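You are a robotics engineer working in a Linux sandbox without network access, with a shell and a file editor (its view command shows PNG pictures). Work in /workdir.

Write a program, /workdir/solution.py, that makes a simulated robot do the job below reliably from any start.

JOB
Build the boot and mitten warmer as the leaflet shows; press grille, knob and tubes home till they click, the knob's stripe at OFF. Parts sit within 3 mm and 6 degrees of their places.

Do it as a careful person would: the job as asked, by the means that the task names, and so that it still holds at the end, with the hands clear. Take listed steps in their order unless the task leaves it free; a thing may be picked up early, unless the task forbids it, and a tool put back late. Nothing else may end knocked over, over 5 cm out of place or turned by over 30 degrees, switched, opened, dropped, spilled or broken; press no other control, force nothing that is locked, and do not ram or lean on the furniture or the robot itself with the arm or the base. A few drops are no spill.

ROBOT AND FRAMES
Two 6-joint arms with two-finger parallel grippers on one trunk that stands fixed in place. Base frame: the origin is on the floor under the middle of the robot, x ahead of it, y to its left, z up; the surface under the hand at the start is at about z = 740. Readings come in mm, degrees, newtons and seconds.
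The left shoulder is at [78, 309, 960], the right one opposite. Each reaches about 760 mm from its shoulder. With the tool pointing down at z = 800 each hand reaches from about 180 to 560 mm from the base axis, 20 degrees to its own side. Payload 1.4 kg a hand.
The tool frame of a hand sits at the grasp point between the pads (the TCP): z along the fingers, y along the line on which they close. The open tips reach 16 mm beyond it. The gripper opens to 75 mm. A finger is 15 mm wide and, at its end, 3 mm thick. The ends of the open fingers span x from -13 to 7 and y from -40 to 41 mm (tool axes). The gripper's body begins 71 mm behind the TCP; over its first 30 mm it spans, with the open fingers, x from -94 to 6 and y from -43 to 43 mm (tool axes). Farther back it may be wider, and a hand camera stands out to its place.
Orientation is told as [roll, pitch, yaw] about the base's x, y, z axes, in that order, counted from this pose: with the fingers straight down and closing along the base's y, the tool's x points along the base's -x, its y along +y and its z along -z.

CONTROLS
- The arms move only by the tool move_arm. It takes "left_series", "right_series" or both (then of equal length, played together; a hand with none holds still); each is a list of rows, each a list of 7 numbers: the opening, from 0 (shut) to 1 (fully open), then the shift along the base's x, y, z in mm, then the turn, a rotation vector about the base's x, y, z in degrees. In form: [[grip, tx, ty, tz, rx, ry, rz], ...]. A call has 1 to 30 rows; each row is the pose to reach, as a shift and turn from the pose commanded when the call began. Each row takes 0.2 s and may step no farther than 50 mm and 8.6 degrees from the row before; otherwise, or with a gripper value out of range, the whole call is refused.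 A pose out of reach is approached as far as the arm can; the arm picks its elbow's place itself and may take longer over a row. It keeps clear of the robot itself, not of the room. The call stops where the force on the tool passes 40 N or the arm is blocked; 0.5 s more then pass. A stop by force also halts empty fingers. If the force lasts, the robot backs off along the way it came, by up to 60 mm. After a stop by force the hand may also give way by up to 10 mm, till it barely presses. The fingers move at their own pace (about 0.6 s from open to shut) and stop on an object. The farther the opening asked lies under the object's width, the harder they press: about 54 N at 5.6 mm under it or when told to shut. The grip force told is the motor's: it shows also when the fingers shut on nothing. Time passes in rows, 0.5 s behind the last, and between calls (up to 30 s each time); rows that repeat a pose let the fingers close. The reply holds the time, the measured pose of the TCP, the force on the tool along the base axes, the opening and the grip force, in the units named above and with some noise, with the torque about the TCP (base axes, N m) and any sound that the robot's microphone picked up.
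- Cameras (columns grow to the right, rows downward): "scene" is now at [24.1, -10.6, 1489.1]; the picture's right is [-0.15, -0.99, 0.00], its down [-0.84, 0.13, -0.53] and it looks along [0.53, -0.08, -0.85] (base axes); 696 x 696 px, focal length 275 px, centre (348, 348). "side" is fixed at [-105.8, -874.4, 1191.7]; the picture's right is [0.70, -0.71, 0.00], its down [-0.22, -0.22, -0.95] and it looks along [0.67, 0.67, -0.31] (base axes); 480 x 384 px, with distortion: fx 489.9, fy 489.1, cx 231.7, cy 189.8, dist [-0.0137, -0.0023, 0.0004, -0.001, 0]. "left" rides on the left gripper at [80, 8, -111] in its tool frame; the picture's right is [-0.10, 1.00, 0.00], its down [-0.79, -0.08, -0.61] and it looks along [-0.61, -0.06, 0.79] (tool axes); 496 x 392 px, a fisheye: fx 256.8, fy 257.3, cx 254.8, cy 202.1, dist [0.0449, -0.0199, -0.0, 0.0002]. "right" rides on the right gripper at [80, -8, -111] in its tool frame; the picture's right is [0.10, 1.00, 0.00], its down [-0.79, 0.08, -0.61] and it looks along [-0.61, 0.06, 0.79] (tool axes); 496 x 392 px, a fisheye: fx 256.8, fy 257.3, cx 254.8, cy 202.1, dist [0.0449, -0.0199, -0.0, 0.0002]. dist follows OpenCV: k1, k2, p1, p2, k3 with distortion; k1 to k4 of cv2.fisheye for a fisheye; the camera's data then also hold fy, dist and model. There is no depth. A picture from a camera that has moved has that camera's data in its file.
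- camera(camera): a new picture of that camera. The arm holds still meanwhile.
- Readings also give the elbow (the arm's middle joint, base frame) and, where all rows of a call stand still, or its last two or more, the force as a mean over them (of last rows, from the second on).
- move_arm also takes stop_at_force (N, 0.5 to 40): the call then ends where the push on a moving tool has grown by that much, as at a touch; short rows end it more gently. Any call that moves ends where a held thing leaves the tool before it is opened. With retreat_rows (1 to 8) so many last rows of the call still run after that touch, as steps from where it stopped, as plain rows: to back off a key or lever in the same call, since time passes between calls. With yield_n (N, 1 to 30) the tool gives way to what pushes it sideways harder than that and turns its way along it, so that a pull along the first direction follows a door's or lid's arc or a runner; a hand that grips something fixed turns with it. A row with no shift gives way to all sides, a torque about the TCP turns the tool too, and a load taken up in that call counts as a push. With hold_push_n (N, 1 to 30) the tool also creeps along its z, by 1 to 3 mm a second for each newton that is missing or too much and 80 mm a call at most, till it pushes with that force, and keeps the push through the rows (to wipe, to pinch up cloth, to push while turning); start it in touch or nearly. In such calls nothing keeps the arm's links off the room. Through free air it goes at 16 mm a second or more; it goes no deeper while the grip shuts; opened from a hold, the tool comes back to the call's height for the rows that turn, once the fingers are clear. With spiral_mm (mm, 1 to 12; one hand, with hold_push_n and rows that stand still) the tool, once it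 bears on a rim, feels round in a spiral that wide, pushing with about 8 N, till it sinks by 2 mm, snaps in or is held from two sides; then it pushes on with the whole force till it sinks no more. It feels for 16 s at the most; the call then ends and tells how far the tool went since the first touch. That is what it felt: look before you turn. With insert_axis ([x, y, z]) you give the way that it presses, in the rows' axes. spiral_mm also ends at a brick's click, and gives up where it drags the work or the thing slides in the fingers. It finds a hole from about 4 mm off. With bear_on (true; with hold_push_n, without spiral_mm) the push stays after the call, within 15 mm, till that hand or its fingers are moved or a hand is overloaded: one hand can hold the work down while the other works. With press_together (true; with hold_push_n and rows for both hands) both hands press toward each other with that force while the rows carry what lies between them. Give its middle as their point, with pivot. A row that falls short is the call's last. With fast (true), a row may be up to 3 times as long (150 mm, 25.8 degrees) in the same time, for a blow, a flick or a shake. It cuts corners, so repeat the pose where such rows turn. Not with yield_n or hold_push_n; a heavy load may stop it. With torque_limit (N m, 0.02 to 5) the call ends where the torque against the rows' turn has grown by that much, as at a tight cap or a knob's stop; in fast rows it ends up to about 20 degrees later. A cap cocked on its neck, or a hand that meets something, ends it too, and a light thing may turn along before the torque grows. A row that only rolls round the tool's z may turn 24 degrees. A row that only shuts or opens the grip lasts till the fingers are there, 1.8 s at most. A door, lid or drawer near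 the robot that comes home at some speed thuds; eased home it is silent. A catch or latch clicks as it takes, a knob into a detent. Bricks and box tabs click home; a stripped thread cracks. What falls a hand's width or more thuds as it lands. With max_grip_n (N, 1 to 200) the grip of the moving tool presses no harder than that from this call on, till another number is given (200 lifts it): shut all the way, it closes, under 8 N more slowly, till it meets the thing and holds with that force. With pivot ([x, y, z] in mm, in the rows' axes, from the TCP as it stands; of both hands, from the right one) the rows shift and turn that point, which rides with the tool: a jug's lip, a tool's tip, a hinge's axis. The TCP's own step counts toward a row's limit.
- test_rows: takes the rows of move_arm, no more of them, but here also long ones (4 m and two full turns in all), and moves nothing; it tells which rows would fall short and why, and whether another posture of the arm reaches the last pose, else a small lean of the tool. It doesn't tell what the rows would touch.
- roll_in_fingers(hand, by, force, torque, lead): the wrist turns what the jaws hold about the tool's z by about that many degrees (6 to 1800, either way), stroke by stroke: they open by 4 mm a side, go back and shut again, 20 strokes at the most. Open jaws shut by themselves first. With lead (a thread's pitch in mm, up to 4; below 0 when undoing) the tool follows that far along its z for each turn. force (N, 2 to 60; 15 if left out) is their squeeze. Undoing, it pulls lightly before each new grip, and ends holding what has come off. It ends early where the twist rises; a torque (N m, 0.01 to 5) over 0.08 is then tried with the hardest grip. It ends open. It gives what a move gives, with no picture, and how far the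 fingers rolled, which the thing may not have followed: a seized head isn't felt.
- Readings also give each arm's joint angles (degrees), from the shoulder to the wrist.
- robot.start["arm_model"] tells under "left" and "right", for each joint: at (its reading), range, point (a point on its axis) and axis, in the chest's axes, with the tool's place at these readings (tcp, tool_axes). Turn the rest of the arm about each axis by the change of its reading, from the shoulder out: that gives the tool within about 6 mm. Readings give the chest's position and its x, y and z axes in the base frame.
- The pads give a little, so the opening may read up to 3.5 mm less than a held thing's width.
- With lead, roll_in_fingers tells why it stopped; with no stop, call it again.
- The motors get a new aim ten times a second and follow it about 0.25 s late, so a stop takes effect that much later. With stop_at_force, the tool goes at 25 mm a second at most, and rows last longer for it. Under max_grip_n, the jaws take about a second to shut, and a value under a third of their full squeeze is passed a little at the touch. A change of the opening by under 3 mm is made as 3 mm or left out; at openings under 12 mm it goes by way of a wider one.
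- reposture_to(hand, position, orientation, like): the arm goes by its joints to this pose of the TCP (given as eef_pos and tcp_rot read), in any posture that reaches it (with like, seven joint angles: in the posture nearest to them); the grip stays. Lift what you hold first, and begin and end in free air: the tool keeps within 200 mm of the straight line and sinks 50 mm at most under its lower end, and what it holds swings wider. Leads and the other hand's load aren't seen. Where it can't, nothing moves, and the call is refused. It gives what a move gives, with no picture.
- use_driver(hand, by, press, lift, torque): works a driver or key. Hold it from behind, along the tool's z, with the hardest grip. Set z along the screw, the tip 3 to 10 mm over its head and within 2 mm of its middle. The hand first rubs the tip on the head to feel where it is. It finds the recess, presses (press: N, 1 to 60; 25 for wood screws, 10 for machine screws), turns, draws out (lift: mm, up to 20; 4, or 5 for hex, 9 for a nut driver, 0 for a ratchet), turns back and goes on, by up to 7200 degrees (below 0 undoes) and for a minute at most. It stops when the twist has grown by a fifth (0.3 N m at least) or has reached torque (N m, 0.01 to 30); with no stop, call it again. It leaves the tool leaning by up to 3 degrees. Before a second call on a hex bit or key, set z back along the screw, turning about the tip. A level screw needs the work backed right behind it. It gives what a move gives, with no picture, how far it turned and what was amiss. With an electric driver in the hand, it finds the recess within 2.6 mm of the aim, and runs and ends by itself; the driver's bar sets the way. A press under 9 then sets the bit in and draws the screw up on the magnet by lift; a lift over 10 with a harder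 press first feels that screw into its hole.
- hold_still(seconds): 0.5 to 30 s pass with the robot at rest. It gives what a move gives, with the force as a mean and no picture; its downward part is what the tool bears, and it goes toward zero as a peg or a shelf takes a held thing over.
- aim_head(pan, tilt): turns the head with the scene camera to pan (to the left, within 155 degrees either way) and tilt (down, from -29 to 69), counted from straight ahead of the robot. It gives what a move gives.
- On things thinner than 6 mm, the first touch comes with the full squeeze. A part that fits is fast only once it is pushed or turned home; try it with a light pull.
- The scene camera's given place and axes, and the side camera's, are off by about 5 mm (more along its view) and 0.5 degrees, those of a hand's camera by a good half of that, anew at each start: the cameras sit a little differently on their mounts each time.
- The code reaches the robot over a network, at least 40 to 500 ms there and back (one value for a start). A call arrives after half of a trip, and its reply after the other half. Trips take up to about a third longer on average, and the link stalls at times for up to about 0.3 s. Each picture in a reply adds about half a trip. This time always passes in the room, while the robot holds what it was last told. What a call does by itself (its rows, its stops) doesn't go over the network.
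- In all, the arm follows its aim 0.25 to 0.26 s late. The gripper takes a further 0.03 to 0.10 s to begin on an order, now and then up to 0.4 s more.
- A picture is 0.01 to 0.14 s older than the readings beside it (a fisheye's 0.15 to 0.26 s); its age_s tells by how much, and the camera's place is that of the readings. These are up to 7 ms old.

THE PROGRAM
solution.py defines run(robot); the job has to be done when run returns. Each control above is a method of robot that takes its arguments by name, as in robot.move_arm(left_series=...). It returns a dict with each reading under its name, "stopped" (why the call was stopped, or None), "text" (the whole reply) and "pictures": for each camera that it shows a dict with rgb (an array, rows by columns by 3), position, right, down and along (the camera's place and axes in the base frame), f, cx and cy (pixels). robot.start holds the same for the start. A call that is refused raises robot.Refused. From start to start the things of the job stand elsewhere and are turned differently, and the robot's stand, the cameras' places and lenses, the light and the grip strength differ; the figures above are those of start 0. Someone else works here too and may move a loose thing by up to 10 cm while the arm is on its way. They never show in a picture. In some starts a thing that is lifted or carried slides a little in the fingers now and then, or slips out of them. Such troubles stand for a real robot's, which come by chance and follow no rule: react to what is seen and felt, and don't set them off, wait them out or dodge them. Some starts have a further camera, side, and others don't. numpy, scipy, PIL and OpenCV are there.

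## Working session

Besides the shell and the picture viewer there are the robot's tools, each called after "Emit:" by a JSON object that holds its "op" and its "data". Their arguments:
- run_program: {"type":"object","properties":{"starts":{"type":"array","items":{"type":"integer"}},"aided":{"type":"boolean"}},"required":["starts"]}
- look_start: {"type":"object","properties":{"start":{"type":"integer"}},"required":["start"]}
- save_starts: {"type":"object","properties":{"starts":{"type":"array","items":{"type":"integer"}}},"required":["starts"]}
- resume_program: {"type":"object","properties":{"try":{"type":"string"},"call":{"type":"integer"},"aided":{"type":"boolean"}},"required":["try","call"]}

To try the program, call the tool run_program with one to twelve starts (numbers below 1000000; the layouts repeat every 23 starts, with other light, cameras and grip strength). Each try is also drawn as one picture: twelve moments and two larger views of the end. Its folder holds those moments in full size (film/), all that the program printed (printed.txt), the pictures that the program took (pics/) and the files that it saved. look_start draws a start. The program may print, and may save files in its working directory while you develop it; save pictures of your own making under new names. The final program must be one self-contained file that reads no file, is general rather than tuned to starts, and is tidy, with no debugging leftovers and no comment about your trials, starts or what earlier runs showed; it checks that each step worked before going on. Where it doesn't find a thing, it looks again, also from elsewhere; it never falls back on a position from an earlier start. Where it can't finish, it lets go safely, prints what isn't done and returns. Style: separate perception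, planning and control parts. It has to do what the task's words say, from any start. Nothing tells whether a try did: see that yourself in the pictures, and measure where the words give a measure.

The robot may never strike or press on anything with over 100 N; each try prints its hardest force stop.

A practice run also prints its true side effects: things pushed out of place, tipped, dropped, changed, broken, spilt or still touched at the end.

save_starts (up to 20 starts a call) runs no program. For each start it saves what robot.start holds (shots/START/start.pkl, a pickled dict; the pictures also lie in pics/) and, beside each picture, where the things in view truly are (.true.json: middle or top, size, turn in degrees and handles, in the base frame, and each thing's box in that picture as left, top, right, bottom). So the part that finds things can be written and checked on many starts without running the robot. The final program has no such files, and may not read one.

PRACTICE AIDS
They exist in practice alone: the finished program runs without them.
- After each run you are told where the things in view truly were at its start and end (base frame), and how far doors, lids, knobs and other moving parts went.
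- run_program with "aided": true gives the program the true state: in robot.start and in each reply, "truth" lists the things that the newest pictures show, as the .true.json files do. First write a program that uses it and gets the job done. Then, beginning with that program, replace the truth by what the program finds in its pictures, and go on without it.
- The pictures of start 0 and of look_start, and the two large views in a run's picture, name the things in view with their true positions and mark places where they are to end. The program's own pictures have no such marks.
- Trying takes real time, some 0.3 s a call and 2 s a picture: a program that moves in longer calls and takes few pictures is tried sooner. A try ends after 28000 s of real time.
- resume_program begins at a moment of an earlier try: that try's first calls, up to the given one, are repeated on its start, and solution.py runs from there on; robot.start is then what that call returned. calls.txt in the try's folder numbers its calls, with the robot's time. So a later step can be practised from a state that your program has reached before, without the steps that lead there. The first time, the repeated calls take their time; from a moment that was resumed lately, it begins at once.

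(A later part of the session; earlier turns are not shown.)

```bash
cd /workdir; wc -l src/*.py; cat src/a_geometry.py src/b_robot.py
```

```text
   212 src/a_geometry.py
   157 src/b_robot.py
   373 src/c_kit.py
   121 src/d_calibration.py
   363 src/e_vision.py
   396 src/f_perception.py
   413 src/g_planning.py
   214 src/h_control.py
   559 src/i_job.py
  2808 total
"""Builds the boot and mitten warmer with a two-armed robot.

Parts of this file: geometry, the models of robot and kit, calibration, perception,
planning, control, and the job itself.  Lengths are in mm, angles in radians unless a
name says degrees, and a pose is a 4 x 4 matrix.
"""
import itertools
import re
from contextlib import suppress
from dataclasses import dataclass
from functools import cache, cached_property, partial

import cv2
import numpy as np
from scipy.spatial.transform import Rotation

# ======================================================================================
# Geometry
# ======================================================================================

UP = np.array([0.0, 0.0, 1.0])
DEG = np.pi / 180


def unit(v):
    v = np.asarray(v, float)
    return v / (np.linalg.norm(v, axis=-1, keepdims=True) + 1e-12)


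def turn(axis, angle):
    """Poses that turn about coordinate axis 0, 1 or 2; the angle may be an array."""
    angle = np.asarray(angle, float)
    i, j = (axis + 1) % 3, (axis + 2) % 3
    T = np.zeros(angle.shape + (4, 4))
    T[..., axis, axis] = T[..., 3, 3] = 1
    T[..., i, i] = T[..., j, j] = np.cos(angle)
    T[..., j, i] = np.sin(angle)
    T[..., i, j] = -np.sin(angle)
    return T


def shift(x, y=None, z=None):
    """Poses that shift by a vector, or by three (arrays of) coordinates."""
    v = np.asarray(x, float) if y is None else np.stack(np.broadcast_arrays(x, y, z), -1)
    T = np.zeros(v.shape[:-1] + (4, 4)) + np.eye(4)
    T[..., :3, 3] = v
    return T


def twist(x):
    """Poses from six numbers: a shift and a rotation vector."""
    x = np.asarray(x, float)
    T = shift(x[..., :3])
    turns = Rotation.from_rotvec(x[..., 3:].reshape(-1, 3)).as_matrix()
    T[..., :3, :3] = turns.reshape(x.shape[:-1] + (3, 3))
    return T


def untwist(T):
    turns = Rotation.from_matrix(T[..., :3, :3].reshape(-1, 3, 3)).as_rotvec()
    return np.concatenate([T[..., :3, 3], turns.reshape(T.shape[:-2] + (3,))], -1)


def inverse(T):
    out = np.zeros_like(T)
    out[..., :3, :3] = np.swapaxes(T[..., :3, :3], -1, -2)
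    out[..., :3, 3] = -(out[..., :3, :3] @ T[..., :3, 3:])[..., 0]
    out[..., 3, 3] = 1
    return out


def apply(T, points):
    """Points (..., M, 3) moved by poses (..., 4, 4)."""
    return np.asarray(points, float) @ np.swapaxes(T[..., :3, :3], -1, -2) + T[..., None, :3, 3]


def origin(T):
    return T[..., :3, 3]


def heading_of(T):
    return np.arctan2(T[..., 1, 0], T[..., 0, 0])


def lean_of(T):
    """The angle between a pose's z axis and the vertical."""
    return np.arccos(np.clip(T[..., 2, 2], -1, 1))


def wrap(angle):
    return (angle + np.pi) % (2 * np.pi) - np.pi


def difference(A, B):
    """The shift and the turn, both in the outer axes, that lead from pose A to pose B."""
    d = untwist(B @ inverse(A))
    d[..., :3] = origin(B) - origin(A)
    return d


def within(A, B, mm, degrees):
    """Whether two poses differ by less than some shift and turn along each axis."""
    return (np.abs(difference(A, B)) < np.repeat([mm, degrees * DEG], 3)).all()


def displaced(T, d):
    """Pose T shifted and turned about its own origin, in the outer axes."""
    out = twist(d) @ T
    out[..., :3, 3] = origin(T) + np.asarray(d)[..., :3]
    return out


def between(A, B, shares):
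    return displaced(A, np.asarray(shares, float)[:, None] * difference(A, B))


def aligned(T, axis):
    """Pose T turned by the least about its origin so that its z points along an axis."""
    swing = np.cross(T[:3, 2], unit(axis))
    angle = np.arctan2(np.linalg.norm(swing), T[:3, 2] @ unit(axis))
    about = unit(swing) if np.linalg.norm(swing) > 1e-6 else T[:3, 0]
    return displaced(T, np.r_[0, 0, 0, about * angle])


def spun_like(T, model):
    """Pose T turned about its own z until it differs least from another pose."""
    return shift(origin(T) - origin(model)) @ aligned(model, T[:3, 2])


def variances(mm, degrees):
    """The covariance of a pose from deviations of its shift and turn (one or three each)."""
    return np.diag(np.r_[np.ones(3) * mm, np.ones(3) * DEG * degrees] ** 2)


def carried_over(covariance, frame, point):
    """A covariance given about a frame's origin and in its axes, about a point in outer axes."""
    lever = np.cross(np.eye(3), point - origin(frame)).T
    A = np.block([[np.eye(3), lever], [np.zeros((3, 3)), np.eye(3)]])
    A = A @ np.kron(np.eye(2), frame[:3, :3])
    return A @ covariance @ A.T


def grid(*values):
    """All combinations of the values, as one flat array for each argument."""
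    return [g.ravel() for g in np.meshgrid(*values, indexing="ij")]


def spokes(count):
    """Unit vectors, evenly spaced round the z axis."""
    return turn(2, np.arange(count) * 2 * np.pi / count)[:, :3, 0]


@dataclass
class Solid:
    """A box (three half sizes) or a cylinder along z (radius and half length)."""
    pose: np.ndarray
    half: tuple

    def distance(self, points):
        local = np.abs((points - origin(self.pose)) @ self.pose[:3, :3])
        if len(self.half) == 2:
            local = np.stack([np.hypot(local[..., 0], local[..., 1]), local[..., 2]], -1)
        beyond = local - self.half
        return np.linalg.norm(np.maximum(beyond, 0), axis=-1) + np.minimum(beyond.max(-1), 0)

    def hides(self, eye, points, margin):
        """Which points the solid, grown by a margin, hides from an eye."""
        start = (eye - origin(self.pose)) @ self.pose[:3, :3]
        way = (points - eye) @ self.pose[:3, :3] + 1e-9
        half = np.array(self.half) + margin
        flat = slice(0, 3) if len(half) == 3 else slice(2, 3)
        limit = half if len(half) == 3 else half[1]
        middle, span = -start[flat] / way[:, flat], limit / np.abs(way[:, flat])
        enters, leaves = (middle - span).max(1), (middle + span).min(1)
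        if len(half) == 2:
            square = (way[:, :2] ** 2).sum(1)
            middle = -(way[:, :2] @ start[:2]) / square
            depth = middle ** 2 - (start[:2] @ start[:2] - half[0] ** 2) / square
            span = np.sign(depth) * np.sqrt(np.abs(depth))
            enters, leaves = np.maximum(enters, middle - span), np.minimum(leaves, middle + span)
        return np.maximum(enters, 0) < np.minimum(leaves, 1)

    def corners(self):
        """Points whose hull is the solid."""
        if len(self.half) == 2:
            local = np.concatenate([self.half[0] * spokes(20) + self.half[1] * end * UP
                                    for end in (-1, 1)])
        else:
            local = np.stack(grid([-1, 1], [-1, 1], [-1, 1]), -1) * self.half
        return apply(self.pose, local)

    @cached_property
    def bounds(self):
        corners = self.corners()
        return corners.min(0), corners.max(0)


def clearance(centres, radii, solids, enough=30.0):
    """The least gap between each set of balls (..., M, 3) and the solids, up to `enough`."""
    radii = np.broadcast_to(radii, centres.shape[:-1]).ravel()
    points = centres.reshape(-1, 3)
    gaps = np.full(len(points), enough)
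    lowest = points[:, 2] - radii - enough
    for solid in solids:
        low, high = solid.bounds
        near = np.flatnonzero(lowest < high[2])
        for k in (0, 1):
            reach = radii[near] + enough + (high[k] - low[k]) / 2
            near = near[np.abs(points[near, k] - (high[k] + low[k]) / 2) < reach]
        if len(near):
            gaps[near] = np.minimum(gaps[near], solid.distance(points[near]) - radii[near])
    return gaps.reshape(centres.shape[:-1]).min(-1)


# ======================================================================================
# Model of the robot
# ======================================================================================

MIRROR = {"left": -1.0, "right": 1.0}
OTHER = {"left": "right", "right": "left"}
JOINT_LOW = np.array([-100, -60, 20, -88, 2, -118]) * DEG
JOINT_HIGH = np.array([110, 118, 175, 88, 178, 118]) * DEG
STIFFNESS = np.array([80, 80, 80, 10, 10, 10]) * 1000.0      # N mm per radian
FLEX = np.array([6, 7, 6, 5, 4, 4]) / 100       # of the links, as a share of the motors' give
SHOULDER_OFFSET, UPPER_ARM, WRIST_LINK = 20.0, 264.0, 74.0
FOREARM = np.array([-60.0, 0.0, 245.0])
WRIST_TO_TOOL = np.array([44.0, 0.0, 166.3])
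LINK_MASSES = ((1.3, (0, 0, 132)), (1.0, (-30, 0, 122)), (0.45, (0, 0, 37)), (0.37, (0, 0, 0)),
               (0.73, (15, 0, 82)))                          # kg, and where it is centred
FULL_OPENING = 75.0
POINTING_DOWN = turn(1, np.pi)
PINCH = np.array([0.0, 0.0, 8.0])           # the spot of the pads that is set on a part
TRUNK = [Solid(shift(0, 0, 1200), (60, 330)), Solid(shift(50, 0, 875), (120, 425, 22))]


def shoulder(side):
    return np.array([60.0, -300.0 * MIRROR[side], 960.0])


def link_frames(side, q):
    """The frames of the six joints and of the tool, for joint angles (..., 6)."""
    s = MIRROR[side]
    frames = [shift(shoulder(side)) @ turn(2, s * q[..., 0])]
    for j, link in ((1, [SHOULDER_OFFSET, 0, 0]), (2, [0, 0, UPPER_ARM]), (3, FOREARM)):
        frames.append(frames[-1] @ shift(link) @ turn(1, q[..., j]))
    frames.append(frames[-1] @ shift(0, 0, WRIST_LINK) @ turn(0, s * (q[..., 4] - np.pi / 2)))
    frames.append(frames[-1] @ turn(2, s * q[..., 5]))
    frames.append(frames[-1] @ shift(WRIST_TO_TOOL))
    return frames


def forward(side, q):
    return link_frames(side, q)[-1]


def solve_joints(side, T):
    """Joint angles for tool poses; out of reach, the elbow's lies under its limit."""
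    s = MIRROR[side]
    wrist = origin(T) - T[..., :3, :3] @ WRIST_TO_TOOL - shoulder(side)
    azimuth = np.arctan2(wrist[..., 1], wrist[..., 0])
    M = turn(2, -azimuth) @ T
    pitch = np.arctan2(M[..., 0, 2], M[..., 2, 2]) % (2 * np.pi)
    u = np.hypot(wrist[..., 0], wrist[..., 1]) - SHOULDER_OFFSET - WRIST_LINK * np.sin(pitch)
    v = wrist[..., 2] - WRIST_LINK * np.cos(pitch)
    fore = np.linalg.norm(FOREARM)
    cosine = (u * u + v * v - UPPER_ARM ** 2 - fore ** 2) / (2 * UPPER_ARM * fore)
    bend = np.arccos(np.clip(cosine, -1, 1))
    lift = np.arctan2(u, v) - np.arctan2(fore * np.sin(bend), UPPER_ARM + fore * np.cos(bend))
    elbow = bend + np.arctan2(-FOREARM[0], FOREARM[2])
    return np.stack([s * azimuth, lift, elbow, pitch - lift - elbow,
                     np.pi / 2 + s * np.arcsin(np.clip(-M[..., 1, 2], -1, 1)),
                     s * np.arctan2(M[..., 1, 0], M[..., 1, 1])], -1)


def joint_margin(q):
    """How many degrees the joints are from their limits; a nearly straight elbow counts less."""
    room = np.minimum(q - JOINT_LOW, JOINT_HIGH - q) / DEG
    room[..., 2] = np.minimum(room[..., 2], ((q[..., 2] - JOINT_LOW[2]) / DEG - 2) / 2)
    return room.min(-1)


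def joint_axes(side, frames):
    s = MIRROR[side]
    return [sign * frames[j][..., :3, axis]
            for j, (axis, sign) in enumerate(((2, s), (1, 1), (1, 1), (1, 1), (0, s), (2, s)))]


def joint_torques(side, q, force, point):
    """The joint torques (N mm) with which the hand exerts a force at a point."""
    frames = link_frames(side, q)
    return np.array([axis @ np.cross(point - origin(frames[j]), force)
                     for j, axis in enumerate(joint_axes(side, frames))])


def gravity_torques(side, q):
    """Roughly the torques (N m) that the arm's own weight puts on its joints."""
    frames = link_frames(side, q)
    axes = joint_axes(side, frames)
    torques, weight, moment = np.zeros(q.shape), 0, 0
    for j, (mass, centre) in reversed(list(enumerate(LINK_MASSES, 1))):
        weight += 9.81 * mass
        moment = moment + 9.81 * mass * apply(frames[j], [centre])[..., 0, :]
        lever = (moment - weight * origin(frames[j])) / 1000
        torques[..., j] = axes[j][..., 1] * lever[..., 0] - axes[j][..., 0] * lever[..., 1]
    return torques


def tool_pose(heading, tilt):
    """The tool at the origin, its fingers leaning from straight down towards a heading."""
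    return turn(2, heading) @ turn(1, -np.asarray(tilt, float)) @ POINTING_DOWN


def finger_thickness(z):
    return np.interp(z, [-50, 16], [25, 3])


def finger_balls():
    """Balls (x, y, z, radius) that fill a finger, y counted outwards from its pad."""
    balls = []
    for z in (14.5, 11, 6, 0, -7, -15, -24, -35, -48, -61):
        r = min(finger_thickness(z) / 2, 12)
        back = np.interp(z, [-58, -36, 8, 16], [-94, -50, -14, -7])
        count = int(np.ceil((7 - back - 2 * r) / max(1.6 * r, 5))) + 1
        balls += [(x, r, z, r) for x in np.linspace(back + r, 7 - r, count)]
    return np.array(balls)


FINGER_BALLS = finger_balls()


def nominal_camera(side):
    """The hand camera's pose in the tool frame as designed."""
    s = -MIRROR[side]
    axes = np.array([[-0.0973 * s, 0.9953, 0], [-0.787, -0.0766 * s, -0.612],
                     [-0.6095, -0.0595 * s, 0.7905]]).T
    T = shift(80, 8 * s, -111.5)
    T[:3, :3] = Rotation.from_matrix(axes).as_matrix()
    return T


def hand_balls(side, opening):
    """Centres, in the tool frame, and radii of balls that fill the hand and its camera.

    With several openings, there is a set of centres for each.
    """
    fingers = np.r_[FINGER_BALLS, FINGER_BALLS * [1, -1, 1, 1]]
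    body = [(x, y, -80, 13) for x in (-83, -57, -31, -5) for y in (-32, -11, 11, 32)]
    body += [(-44, 0, z, 32) for z in (-105, -130, -155)] + [(-84, 0, -100, 20)]
    body += [(x, -8 * MIRROR[side], -119, 9) for x in (-4, 12, 28, 44, 60)]
    camera = apply(nominal_camera(side), np.stack(grid([-6, 6], [-6, 6], [-14, -2]), -1))
    balls = np.r_[fingers, body, np.c_[camera, np.full(8, 7.5)]]
    apart = np.zeros((len(balls), 3))
    apart[:len(fingers), 1] = np.sign(fingers[:, 1]) / 2
    return balls[:, :3] + np.multiply.outer(opening, apart), balls[:, 3]


LINK_BALLS = (
    (1, [(0, 0, z, 42) for z in (90, 150, 210)] + [(0, 0, 264, 58)]),
    (2, [(-55, 0, z, 40) for z in (10, 60, 110, 160, 205)] + [(-60, 0, 245, 45)]),
    (3, [(-62, 0, 74, 40), (-35, 0, 55, 38), (0, 0, 35, 38), (0, 0, 74, 42)]),
)


def link_balls(side, q):
    """Centres and radii of balls that fill the arm between shoulder and hand."""
    frames = link_frames(side, q)
    centres = [apply(frames[j], np.array(balls)[:, :3]) for j, balls in LINK_BALLS]
    radii = np.array([ball[3] for _, balls in LINK_BALLS for ball in balls], float)
    return np.concatenate(centres, -2), radii
```

```bash
cd /workdir; cat src/c_kit.py; cat build.py; cat dev/full.py; cat dev/harness.py
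```

```text
# ======================================================================================
# Model of the kit
# ======================================================================================

TABLE_HEIGHT = 740.0
TABLE = Solid(shift(700, 0, TABLE_HEIGHT - 100), (900, 1200, 100))
WORK_AREA = np.array([[180.0, -760.0], [1000.0, 760.0]])      # where things are looked for


class Shape:
    """A body made of convex pieces, each given by points whose hull it is."""

    def __init__(self, colour, hulls, seeds):
        self.colour, self.hulls = colour, hulls
        self.seeds = np.stack(grid([-seeds, 0, seeds], [-seeds, 0, seeds], 0), -1)

    def outwards(self, points, directions, eye):
        return unit(np.cross(points - eye, directions))

    def core(self, pose, outline):
        """Points that are seen well within the outline."""
        return (outline[::2] + origin(pose)) / 2

    def contours(self, pose, eye):
        """Like the outline, with any edges that show within it."""
        return self.outline(pose, eye)

    def outline(self, pose, eye, count=120):
        """Points on the outline as an eye sees it, and its direction there, anticlockwise."""
        along = unit(origin(pose) - eye)
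        across = unit(np.cross(along, [0.01, 1, 0.02]))
        axes = np.array([across, np.cross(across, along), along]).T

        def flatten(points):
            local = (points - eye) @ axes
            return local[:, :2] / np.maximum(local[:, 2:], 1)

        loops = []
        for hull in self.hulls:
            points = apply(pose, hull)
            order = cv2.convexHull(np.float32(1000 * flatten(points)), returnPoints=False)[:, 0]
            loops.append(points[np.r_[order, order[0]]])
        flats = [flatten(loop) for loop in loops]
        lengths = [np.r_[0, np.cumsum(np.linalg.norm(np.diff(f, axis=0), axis=1))] for f in flats]
        step = max(length[-1] for length in lengths) / count
        points, directions = [], []
        for loop, length in zip(loops, lengths):
            at = np.interp(np.arange(step / 2, length[-1], step), length, np.arange(len(loop)))
            k = at.astype(int)
            way = loop[k + 1] - loop[k]
            spots = loop[k] + (at - k)[:, None] * way
            outside = np.ones(len(k), bool)
            for other, flat in zip(loops, flats):
                if other is not loop:
                    normals = unit(np.diff(flat, axis=0)[:, ::-1] * [1, -1])
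                    beyond = ((flatten(spots)[:, None] - flat[:-1]) * normals).sum(-1).max(1)
                    outside &= beyond > step / 4
            points.append(spots[outside])
            directions.append(unit(way[outside]))
        return np.concatenate(points), np.concatenate(directions)


class Block(Shape):
    """A box that stands on the table, with its origin in the middle of its top."""

    def __init__(self, colour, size, clutter=0.0):
        self.half, self.clutter = np.array(size) / 2, clutter
        self.top = TABLE_HEIGHT + size[2]
        super().__init__(colour, [Solid(shift(0, 0, -self.half[2]), self.half).corners()], 20)

    def solids(self, pose):
        """The box, and a bar for the pegs or other clutter along its top."""
        box = Solid(pose @ shift(0, 0, -self.half[2]), self.half)
        bar = Solid(pose, (self.half[0] - 22, 13, self.clutter))
        return [box, bar] if self.clutter else [box]

    def stances(self):
        return shift(0, 0, self.top) @ turn(2, np.arange(0, 180, 5) * DEG)

    def on_table(self, pose):
        return shift(*origin(pose)[:2], self.top) @ turn(2, heading_of(pose))


class Plate(Block):
    """A block that is known by the outline of its lid and of the holes (x, y, radius) in it."""

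    def __init__(self, colour, size, lid, holes):
        super().__init__(colour, size)
        self.lid = lid
        corners = np.array([(1, -1, 0), (1, 1, 0), (-1, 1, 0), (-1, -1, 0)]) * self.half
        points, directions = [], []
        for a, b in zip(corners, np.roll(corners, -1, 0)):
            points.append(np.linspace(a, b, int(np.linalg.norm(b - a) / 5))[1:-1])
            directions.append(np.tile(unit(b - a), (len(points[-1]), 1)))
        self.outer_count = sum(map(len, points))
        for x, y, radius in holes:
            points.append([x, y, 0] + radius * spokes(40))
            directions.append(np.cross(spokes(40), UP))
        self.points, self.directions = np.concatenate(points), np.concatenate(directions)

    def outline(self, pose, eye, count=120):
        every = 1 if count > 100 else 4
        return apply(pose, self.points[::every]), self.directions[::every] @ pose[:3, :3].T

    def contours(self, pose, eye):
        """Where the lid's side shows, its lower edge counts; the upper one only if well apart."""
        way = apply(inverse(pose), [eye]) - self.points
        ahead = (way * np.cross(self.directions, UP)).sum(1)
        lower = (ahead > 0) & (np.arange(len(way)) < self.outer_count)
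        upper = ~lower | (self.lid * ahead > 0.05 * (way ** 2).sum(1))
        points = np.r_[self.points[upper], self.points[lower] - self.lid * UP]
        directions = np.r_[self.directions[upper], self.directions[lower]]
        return apply(pose, points), directions @ pose[:3, :3].T

    def outwards(self, points, directions, eye):
        return np.cross(directions, UP)

    def core(self, pose, outline):
        return apply(pose, np.c_[np.arange(-140, 141, 20), np.full(15, 5), np.zeros(15)])

    def stances(self):
        return shift(0, 0, self.top) @ turn(2, np.arange(0, 360, 5) * DEG)


class Tent(Shape):
    """A folded card that stands on the table, with its origin in the middle of its front."""

    def __init__(self, colour, width, height, lean):
        self.half, self.lean = np.array([0, width / 2, height / 2]), lean
        super().__init__(colour, [Solid(np.eye(4), self.half).corners()], 40)

    def solids(self, pose):
        return [Solid(pose @ shift(45, 0, 0), self.half + [52, 8, 8])]

    def stances(self):
        return (turn(2, np.arange(-45, 46, 3) * DEG)
                @ shift(0, 0, TABLE_HEIGHT + self.half[2] * np.cos(self.lean)) @ turn(1, self.lean))


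def turned_points(profile):
    """Points on rings about the z axis, one ring for each (radius, height)."""
    return np.concatenate([r * spokes(48) + z * UP for r, z in profile])


class Kind(Shape):
    """A turned part, its origin halfway up its axis.

    Each profile lists (radius, height) of a convex piece; `holds` are the heights at which
    the pads may take it, and `width` is its diameter there.
    """

    def __init__(self, name, colour, profiles, width, holds):
        self.name, self.width = name, width
        self.length = max(z for profile in profiles for _, z in profile)
        self.radius = max(r for profile in profiles for r, _ in profile)
        self.holds = np.array(holds) - self.length / 2
        self.profiles = [np.array(profile, float) - [0, self.length / 2] for profile in profiles]
        super().__init__(colour, [turned_points(profile) for profile in self.profiles], 5)

    def solids(self, pose):
        return [Solid(pose @ shift(0, 0, (p[0, 1] + p[-1, 1]) / 2),
                      (p[:, 0].max(), (p[-1, 1] - p[0, 1]) / 2)) for p in self.profiles]

    def balls(self):
        """Centres and radii of balls that fill the part."""
        balls = []
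        for profile in self.profiles:
            radius, low, high = profile[:, 0].max(), profile[0, 1], profile[-1, 1]
            r = min(radius, (high - low) / 2, 8)
            for z, a in zip(*grid(np.linspace(low + r, high - r, int((high - low) / 16) + 1),
                                  np.arange(8) * np.pi / 4)):
                balls.append(((radius - r) * np.cos(a), (radius - r) * np.sin(a), z, r))
        return np.array(balls)[:, :3], np.array(balls)[:, 3]

    def standing(self):
        return shift(0, 0, TABLE_HEIGHT + self.length / 2)

    def lying(self, headings):
        return shift(0, 0, TABLE_HEIGHT + self.radius) @ turn(2, headings) @ turn(1, np.pi / 2)

    def stances(self):
        """How the part is laid out at first, over the origin."""
        return self.standing()[None]

    def fallen_stances(self):
        return self.lying(np.arange(0, 360 if self.length > 2 * self.radius else 0, 10) * DEG)


class Tube(Kind):
    """Its ends look alike but for a small chamfer at the foot, and only the foot clicks."""

    BORE = 13.0
    SQUARE_END = ((15.7, 0), (15.7, 24))
    FOOT = ((14.2, 0), (15.7, 3.3), (15.7, 24))

    def __init__(self, name, colour, length, holds):
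        super().__init__(name, colour, [[(15.8, 0), (15.8, length)]], 31.5, holds)

    def stances(self):
        return shift(0, 0, 2) @ self.lying(np.arange(0, 180, 7.5) * DEG)

    def fallen_stances(self):
        return self.standing()[None]

    def contours(self, pose, eye):
        """The outline, the near mouth, and what shows of the far mouth through it."""
        points, directions = self.outline(pose, eye)
        eye = apply(inverse(pose), [eye])[0]
        if abs(eye[2]) < self.length / 2 + 0.25 * np.hypot(eye[0], eye[1]):
            return points, directions
        sense = np.sign(eye[2])
        near, far = (self.BORE * spokes(60) + end * self.length / 2 * UP for end in (sense, -sense))
        through = far + (eye - far) * self.length / (abs(eye[2]) + self.length / 2)
        shown = np.hypot(through[:, 0], through[:, 1]) < self.BORE - 1.5
        round_it = sense * np.cross(spokes(60), UP) @ pose[:3, :3].T
        return (np.concatenate([points, apply(pose, near), apply(pose, far[shown])]),
                np.concatenate([directions, round_it, round_it[shown]]))


SPIGOT = [(11, 0), (12, 2), (12, 18)]
IMPELLER = Kind("impeller", "yellow", [[(21.8, 0), (21.8, 3), (18, 8)], [(6.8, 6), (6.8, 26)]],
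                13, [20, 23])
GRILLE = Kind("grille", "teal", [[(22.5, 0), (24, 2), (24, 7)], [(27.7, 6.5), (27.7, 21)]],
              55, [13, 16, 18.5])
KNOB = Kind("knob", "red", [[(15.6, 0), (15.6, 17), (13.6, 19)]], 31, [11, 14, 16.5])
CARTRIDGE = Kind("cartridge", "dark", [[(11.6, 0), (12.85, 2), (12.85, 40)]], 25, [31, 34, 37])
SHORT_TUBE = Tube("short tube", "grey", 90, [45, 57, 69, 80])
LONG_TUBE = Tube("long tube", "dark", 135, [68, 84, 99, 113, 125])
MITTEN = Kind("mitten nozzle", "blue",
              [SPIGOT, [(17.2, 17.5), (17.4, 34), (14.2, 62), (12.5, 70), (9.4, 75), (4.5, 78)]],
              34, [28, 36, 44, 53])
BOOT = Kind("boot nozzle", "orange",
            [SPIGOT, [(16, 17.5), (19.7, 22), (22.3, 28), (22.9, 44), (21.1, 56), (17.2, 64),
                      (10.5, 67), (2, 68.6)]], 45, [34, 40, 46, 53])
TUBES = (SHORT_TUBE, LONG_TUBE)

WELL, SHAFT = (-95.0, -34.0), (105.0, -34.0)
CARTRIDGE_HOLES = [(-20.0, -34.0), (36.0, -34.0)]
MIDDLE_SOCKETS = [(-37.0, 38.0), (37.0, 38.0)]
OUTER_SOCKETS = [(-111.0, 38.0), (111.0, 38.0)]
BASE = Plate("white", (298, 147.8, 55), 20,
             [(*WELL, 24.4)] + [(*hole, 13.05) for hole in CARTRIDGE_HOLES]
             + [(*hole, 15.9) for hole in MIDDLE_SOCKETS + OUTER_SOCKETS])
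TUBE_BOARD = Block("pine", (250, 70, 12), clutter=14)
NOZZLE_RACK = Block("pine", (250, 70, 18))
LEAFLET = Tent("white", 420, 301, 30.5 * DEG)


@dataclass(eq=False)
class Seat:
    """The place of one part; heights count from the base's top."""
    kind: Kind
    spot: tuple
    bottom: float           # of the part when it is home
    depth: float            # how far it sinks from where it first can touch
    clicks: bool = False
    on: "Seat" = None       # the seat of the part that carries it
    recess: float = 0.0     # how far the fingertips may follow the part into the base

    def pose(self):
        """In the base's frame; the knob's stripe, its x axis, points to OFF."""
        return shift(*self.spot, self.bottom + self.kind.length / 2) @ turn(2, np.pi / 2)


def leaflet_steps():
    """The seats in the leaflet's order; those within one list may be filled in any order."""
    short = [Seat(SHORT_TUBE, spot, -20, 20, True) for spot in MIDDLE_SOCKETS]
    long = [Seat(LONG_TUBE, spot, -20, 20, True) for spot in OUTER_SOCKETS]
    return [[Seat(IMPELLER, WELL, -20, 20, recess=14)],
            [Seat(GRILLE, WELL, -6, 6, True)],
            [Seat(KNOB, SHAFT, 1, 11, True)],
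            [Seat(CARTRIDGE, spot, -20, 20) for spot in CARTRIDGE_HOLES],
            short, [Seat(MITTEN, tube.spot, 53, 17, on=tube) for tube in short],
            long, [Seat(BOOT, tube.spot, 98, 17, on=tube) for tube in long]]


@dataclass(eq=False)
class Thing:
    """One thing in the room; its pose is None while nobody knows where it is."""
    shape: Shape
    pose: np.ndarray = None
    doubt: np.ndarray = None        # the covariance of its pose, once measured from close by
    last_place: np.ndarray = None   # where it was before it was lost
    seat: Seat = None
    held: bool = False
    clicked: bool = False
    foot_odds: float = 0.0          # log odds that a tube's foot is where its pose has it

    def rest_at(self, pose, seat=None):
        self.pose, self.seat, self.doubt, self.held, self.clicked = pose, seat, None, False, False

    def weigh_ends(self, evidence):
        """Adds to the odds for a tube's foot, and turns its pose round if they go against it."""
        self.foot_odds += evidence
        if self.foot_odds < 0:
            self.pose, self.foot_odds = self.pose @ turn(0, np.pi), -self.foot_odds

    def lose(self):
        if self.pose is not None:
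            self.last_place = origin(self.pose)
        self.rest_at(None)


class World:
    """What is believed about the things on the table."""

    def __init__(self, steps):
        self.base = Thing(BASE)
        self.parts = [Thing(seat.kind) for step in steps for seat in step]
        self.fixtures = [Thing(LEAFLET), Thing(NOZZLE_RACK), Thing(TUBE_BOARD)]
        self.table_edge = None          # corners of the table top, anticlockwise

    def spots(self, area, step, inset=0.0):
        """A grid over an area (two corners) of the table, at height 0."""
        spots = np.stack(grid(*(np.arange(a, b + 1, step) for a, b in area.T), 0), -1)
        if self.table_edge is not None:
            for a, b in zip(self.table_edge, np.roll(self.table_edge, -1, 0)):
                spots = spots[(spots[:, :2] - a) @ unit([a[1] - b[1], b[0] - a[0]]) > inset]
        return spots

    def raised(self, spots):
        """The same spots, set on top of the base or the boards where these lie."""
        spots = spots.copy()
        for thing in self.known(self.parts):
            if isinstance(thing.shape, Block):
                local = np.abs(apply(inverse(thing.pose), spots))
                spots[(local < thing.shape.half)[:, :2].all(1), 2] = thing.shape.top - TABLE_HEIGHT
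        return spots

    def over_base(self, points):
        return (np.abs(apply(inverse(self.base.pose), points)) < BASE.half)[:, :2].all(1)

    def known(self, without=()):
        return [thing for thing in [self.base] + self.fixtures + self.parts
                if thing.pose is not None and thing not in without]

    def loose(self, kind=None):
        return [part for part in self.parts
                if part.seat is None and not part.held and kind in (None, part.shape)]

    def part_in(self, seat):
        return next((part for part in self.parts if seat and part.seat is seat), None)

    def riders(self, carrier):
        return [part for part in self.parts if part.seat and part.seat.on is carrier.seat]

    def solids(self, without=()):
        solids = [solid for thing in self.known(without) for solid in thing.shape.solids(thing.pose)]
        if self.base.pose is not None and not any(part.seat for part in self.parts if part.shape is KNOB):
            solids.append(Solid(self.base.pose @ shift(*SHAFT, 6), (3, 6)))
        return solids

    def place_base(self, pose):
        """Moves the base, and with it all that is built in."""
        for part in self.parts:
            if part.seat:
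                part.pose = pose @ inverse(self.base.pose) @ part.pose
        self.base.pose = pose

    def is_home(self, part):
        """Whether a part in its seat has clicked if it should, and points to OFF if it should."""
        turned = wrap(heading_of(part.pose) - heading_of(self.goal(part.seat)))
        return ((part.clicked or not part.seat.clicks)
                and (part.shape is not KNOB or abs(turned) < 3 * DEG))

    def goal(self, seat):
        """The pose that a part is to have in a seat."""
        carrier = self.part_in(seat.on)
        if carrier is None:
            return self.base.pose @ seat.pose()
        return carrier.pose @ inverse(seat.on.pose()) @ seat.pose()
import glob,sys
src=''.join(open(f).read() for f in sorted(glob.glob('/workdir/src/[a-z]_*.py')))
open('/workdir/dev/core.py','w').write(src)
if len(sys.argv)>1:
    extra='' if sys.argv[1]=='final' else ''.join(open(f).read() for f in ['/workdir/dev/harness.py']+sys.argv[1:])
    open('/workdir/solution.py','w').write(src+extra)



# ---------------- development harness ----------------
import pickle,time,sys,traceback,os,io
np.set_printoptions(precision=1,suppress=True,linewidth=220)
RESUME=None;STOP_AFTER=None;OVERLAYS=True
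class Spy:
    def __init__(s,robot):
        s.robot=robot;s.start=robot.start;s.Refused=robot.Refused;s.n=0;s.f=open('calls.pkl','wb');pickle.dump(('start',{},robot.start),s.f);s.clock=robot.start['clock'];s.truth={};s.t0=time.time();s.rows=0;s.pics=0
        s.note(robot.start)
    def note(s,r):
        if r.get('truth'): s.seen=r['truth'] if isinstance(r['truth'],list) else r['truth'].get('things',[])
        else: s.seen=[]
        for t in s.seen:
            if t['name']=='blower base': s.truth['base']=t
    def __getattr__(s,name):
        def call(**kw):
            if name=='camera': flush()
            try: r=getattr(s.robot,name)(**kw)
            except s.Refused as e:
                s.n+=1;pickle.dump((name,kw,str(e)),s.f);log('REFUSED',name,e);raise
            s.n+=1;pickle.dump((name,kw,r),s.f);s.f.flush()
            if 'clock' in r: s.clock=r['clock']
            if name=='camera': s.note(r);s.pics+=1;s.picn=s.n
            if r.get('stopped') or r.get('heard'): log('TEXT',name,r.get('stopped'),r.get('heard'))
            return r
        return call
SPY=None;B=None;DEPTH=[0]
LOGF=open('log.txt','w');_print=print
def log(*a): _print(f"[{SPY.n:3d} {SPY.clock:5.0f}]"+' '*DEPTH[0],*a,flush=True,file=LOGF)
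def print(*a,**k): log(*a);_print(f"[{SPY.n} {SPY.clock:.0f}s]",*a,flush=True)
FITS=[]
def note_fit(view,shape,start,f):
    FITS.append((view,shape,start,f,view.pose.copy()))
def _wrap_fit(name,single):
    inner=globals()[name]
    def w(views,shape,start,*a,**k):
        FD[0]+=1
        try: f=inner(views,shape,start,*a,**k)
        finally: FD[0]-=1
        if FD[0]==0: note_fit(views if single else views[-1],shape,start,f)
        return f
    globals()[name]=w
FD=[0]
for _n,_s in (('fit_pose',0),('fit_widely',0),('fit_near_or_far',1)): _wrap_fit(_n,_s)
def nm(shape): return getattr(shape,'name',None) or {id(BASE):'base',id(LEAFLET):'leaflet',id(TUBE_BOARD):'board',id(NOZZLE_RACK):'rack'}.get(id(shape),'fingers')
def flush():
    if FITS and OVERLAYS:
        v=FITS[-1][0]
        im=cv2.resize((255*(np.clip(v.rgb,0,255)/255.)**.75).astype(np.uint8)[:,:,::-1],None,fx=2,fy=2,interpolation=cv2.INTER_CUBIC);keep=v.pose
        for vv,shape,st,f,pose in FITS:
            if vv is not v: continue
            v.pose=pose
            for T,col in ((st,(0,0,255)),(f.pose,(0,255,0))):
                for u in v.pixels(shape.contours(T,v.eye)[0]):
                    if abs(u).max()<3000: cv2.circle(im,tuple(int(x) for x in np.round((u+.5)*2-.5)),0,col,-1)
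        v.pose=keep
        cv2.imwrite(f'v{SPY.picn:03d}.jpg',im if v.fisheye is None else im[::-1,::-1],[1,88])
    FITS.clear()
def fits(shape):
    l=[(st,f) for v,s,st,f,p in FITS if s is shape]
    if not l: return ''
    st,f=l[-1];d=difference(st,f.pose)
    return f"sup {f.support:.2f} vis {f.visible:.2f} moved {np.linalg.norm(d[:3]):.1f}mm {np.linalg.norm(d[3:])/DEG:.1f}d"
def show(T): return 'None' if T is None else f"{origin(T)} lean {lean_of(T)/DEG:.0f}"
TN={'impeller':'fan impeller','grille':'fan grille','knob':'timer knob','cartridge':'charcoal cartridge','short tube':'short air tube','long tube':'long air tube','mitten nozzle':'mitten nozzle','boot nozzle':'boot nozzle'}
def vs_truth(shape,pose):
    tb=SPY.truth.get('base');c=[t for t in SPY.seen if t['name']==TN.get(getattr(shape,'name',''))]
    if not tb or not c or pose is None or B.world.base.pose is None: return ''
    T=shift(*tb['centre'][:2],795)@turn(2,tb['yaw']*DEG);dyaw=wrap(heading_of(T)-heading_of(B.world.base.pose))
    P=T@inverse(B.world.base.pose)@pose
    t=min(c,key=lambda t:np.linalg.norm(origin(P)-t['centre']))
    out=f"ERR {origin(P)-t['centre']} tilt est {min(lean_of(P),np.pi-lean_of(P))/DEG:.0f} true {t['tilt']}"
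    if shape is KNOB: out+=f" yaw err {wrap(heading_of(P)-(t['yaw']+90)*DEG)/DEG:.1f}"
    return out
def trace(cls,name,before=None,after=None):
    inner=getattr(cls,name)
    def w(self,*a,**k):
        t=time.process_time()
        if before: log(name,before(self,*a,**k));DEPTH[0]+=1
        try: r=inner(self,*a,**k)
        finally:
            if before: DEPTH[0]-=1
        if after:
            x=after(self,r,*a,**k);t=time.process_time()-t
            if x is not None: log(name+':',x,f'cpu {t:.0f}s' if t>3 else '')
        return r
    setattr(cls,name,w)
def smove(m):
    if m is None: return 'None'
    a,b=m.start@m.grasp,m.goal@m.grasp
    return f"{m.part.shape.name} {m.side} cost {m.cost:.1f} sure {m.sure} from {origin(m.start).round()} lean {180-lean_of(a)/DEG:.0f} roll {np.degrees(np.arcsin(a[2,1])):.0f} to {m.seat.spot if m.seat else origin(m.goal).round()} lean {180-lean_of(b)/DEG:.0f} hold {origin(m.grasp@shift(PINCH))[2]:.0f} open {m.opening:.0f}"
def sgrasp(g):
    if g is None: return 'None'
    p=inverse(g);return f"at {origin(p)} ax {np.degrees(np.arctan2(p[0,2],-p[2,2])):.1f} {np.degrees(np.arcsin(p[1,2])):.1f}"
trace(Builder,'calibrate',lambda s,arm:arm.side)
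trace(Builder,'survey',lambda s,*a,**k:'',lambda s,r,*a,**k:'lost: '+str([nm(t.shape) for t in s.world.parts+s.world.fixtures if t.pose is None]))
trace(Builder,'supply',lambda s,seats:f"======== {seats[0].kind.name} (real {time.time()-SPY.t0:.0f}s, {SPY.pics} pics)")
trace(Builder,'find_foot',lambda s,*a:'',lambda s,r,arm,t,v:f'odds {t.foot_odds:.1f} axis {t.pose[:3,2].round(1)}')
trace(Thing,'weigh_ends',None,lambda s,r,e:f'{e:.1f}')
for _n in ('put_right','inspect','clear_hands','put_down','look_among','fit','turn_to_off'): trace(Builder,_n,lambda s,*a,**k:'')
trace(Builder,'grip',None,lambda s,r,arm,part,*a:f"width {arm.width} {sgrasp(s.hold.grasp)}")
trace(Builder,'let_go',None,lambda s,r,*a:'')
trace(GraspPlanner,'next_move',None,lambda s,r,*a:smove(r))
trace(GraspPlanner,'righting_move',None,lambda s,r,*a:smove(r))
trace(PathPlanner,'route',None,lambda s,r,side,*a:'NONE' if r is None else (f"{side} {len(r[0])} min gap {r[1].min():.0f}" if r[1].min()<3 or len(r[0])>100 else None))
SUR=[0]
trace(Calibration,'surprise',None,lambda s,r,*a:SUR.__setitem__(0,r))
trace(Perception,'look',None,lambda s,v,name:f"{name} base {v.shows_base} {fits(BASE)}"+(f" surprise {SUR[0]:.1f}" if v.shows_base else ''))
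trace(Perception,'measure',None,lambda s,r,v,t:f"{nm(t.shape)} {r} {fits(t.shape)} {show(t.pose)} {vs_truth(t.shape,t.pose)}")
trace(Perception,'find',None,lambda s,r,v,t,*a:f"{nm(t.shape)} {show(t.pose) if r else False} {vs_truth(t.shape,t.pose)}" if v.fisheye is not None or SPY.pics>1 else None)
trace(Perception,'measure_held',None,lambda s,r,v,p,tool,g:f"{fits(p.shape)} {sgrasp(r)} {vs_truth(p.shape,tool@inverse(g[-1] if r is None else r))}")
trace(Perception,'measure_seated',None,lambda s,r,v,p:f"{nm(p.shape)} {r} {fits(p.shape)} lean {lean_of(p.pose)/DEG:.1f} {vs_truth(p.shape,p.pose)}")
trace(Insertion,'steer',None,lambda s,r,aside,stages,**o:f"aim {np.array(aside[:2],float)} F {max(x[1] for x in stages):.1f} h {stages[-1][0]:.1f} circ {o.get('circling',0)} -> {s.offset()} w {s.arm.width}")
trace(Insertion,'seek',None,lambda s,r,*a:r)
trace(Builder,'press_home',None,lambda s,r,*a:'press: '+str(s.hold.part.clicked))
trace(Perception,'find_stuck',None,lambda s,r,v,p,*a:f'{r} {fits(p.shape)} {vs_truth(p.shape,p.pose)}')
trace(Insertion,'resists_pull',None,lambda s,r,*a:r)
def named(): return {k:v for k,v in globals().items() if isinstance(v,Shape) or (isinstance(v,type) and v.__module__==Shape.__module__)}
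def save(b):
    ids={id(v):k for k,v in named().items()};ids[id(SPY)]='SPY';ids[id(b.grasp_planner.grasps)]='grasps'
    with open(f'state{SPY.n}.pkl','wb') as f:
        p=pickle.Pickler(f);p.persistent_id=lambda o:ids.get(id(o));p.dump(b.__dict__)
def load(b,file):
    objs=dict(named(),SPY=SPY,grasps=b.grasp_planner.grasps)
    class U(pickle.Unpickler):
        def persistent_load(s,k): return objs[k]
    d=U(open(file,'rb')).load()
    def fill(new,fresh):
        for k,v in fresh.__dict__.items(): new.__dict__.setdefault(k,v)
    for k in ('eyes','grasp_planner','path_planner','world','calibration'): fill(d[k],getattr(b,k))
    for s in MIRROR: fill(d['arms'][s],b.arms[s])
    b.__dict__.update(d)
    for a in b.arms.values():
        if isinstance(a.sounds,str): a.sounds=[]
class Enough(BaseException): pass
_next=Builder.next_task
def next_task(self):
    save(self)
    if STOP_AFTER and STOP_AFTER(self): raise Enough
    return _next(self)
Builder.next_task=next_task
def run(robot):
    global SPY,B
    SPY=Spy(robot);SPY.picn=0;B=Builder(SPY)
    if RESUME:
        load(B,RESUME);SPY.n=int(RESUME.split('state')[-1][:-4])
    try: B.build()
    except Enough: pass
    except Exception: print(traceback.format_exc())
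    flush();B.finish();print('UNDONE',B.undone(),f"real {time.time()-SPY.t0:.0f}s cpu {time.process_time():.0f}s pics {SPY.pics}")
```

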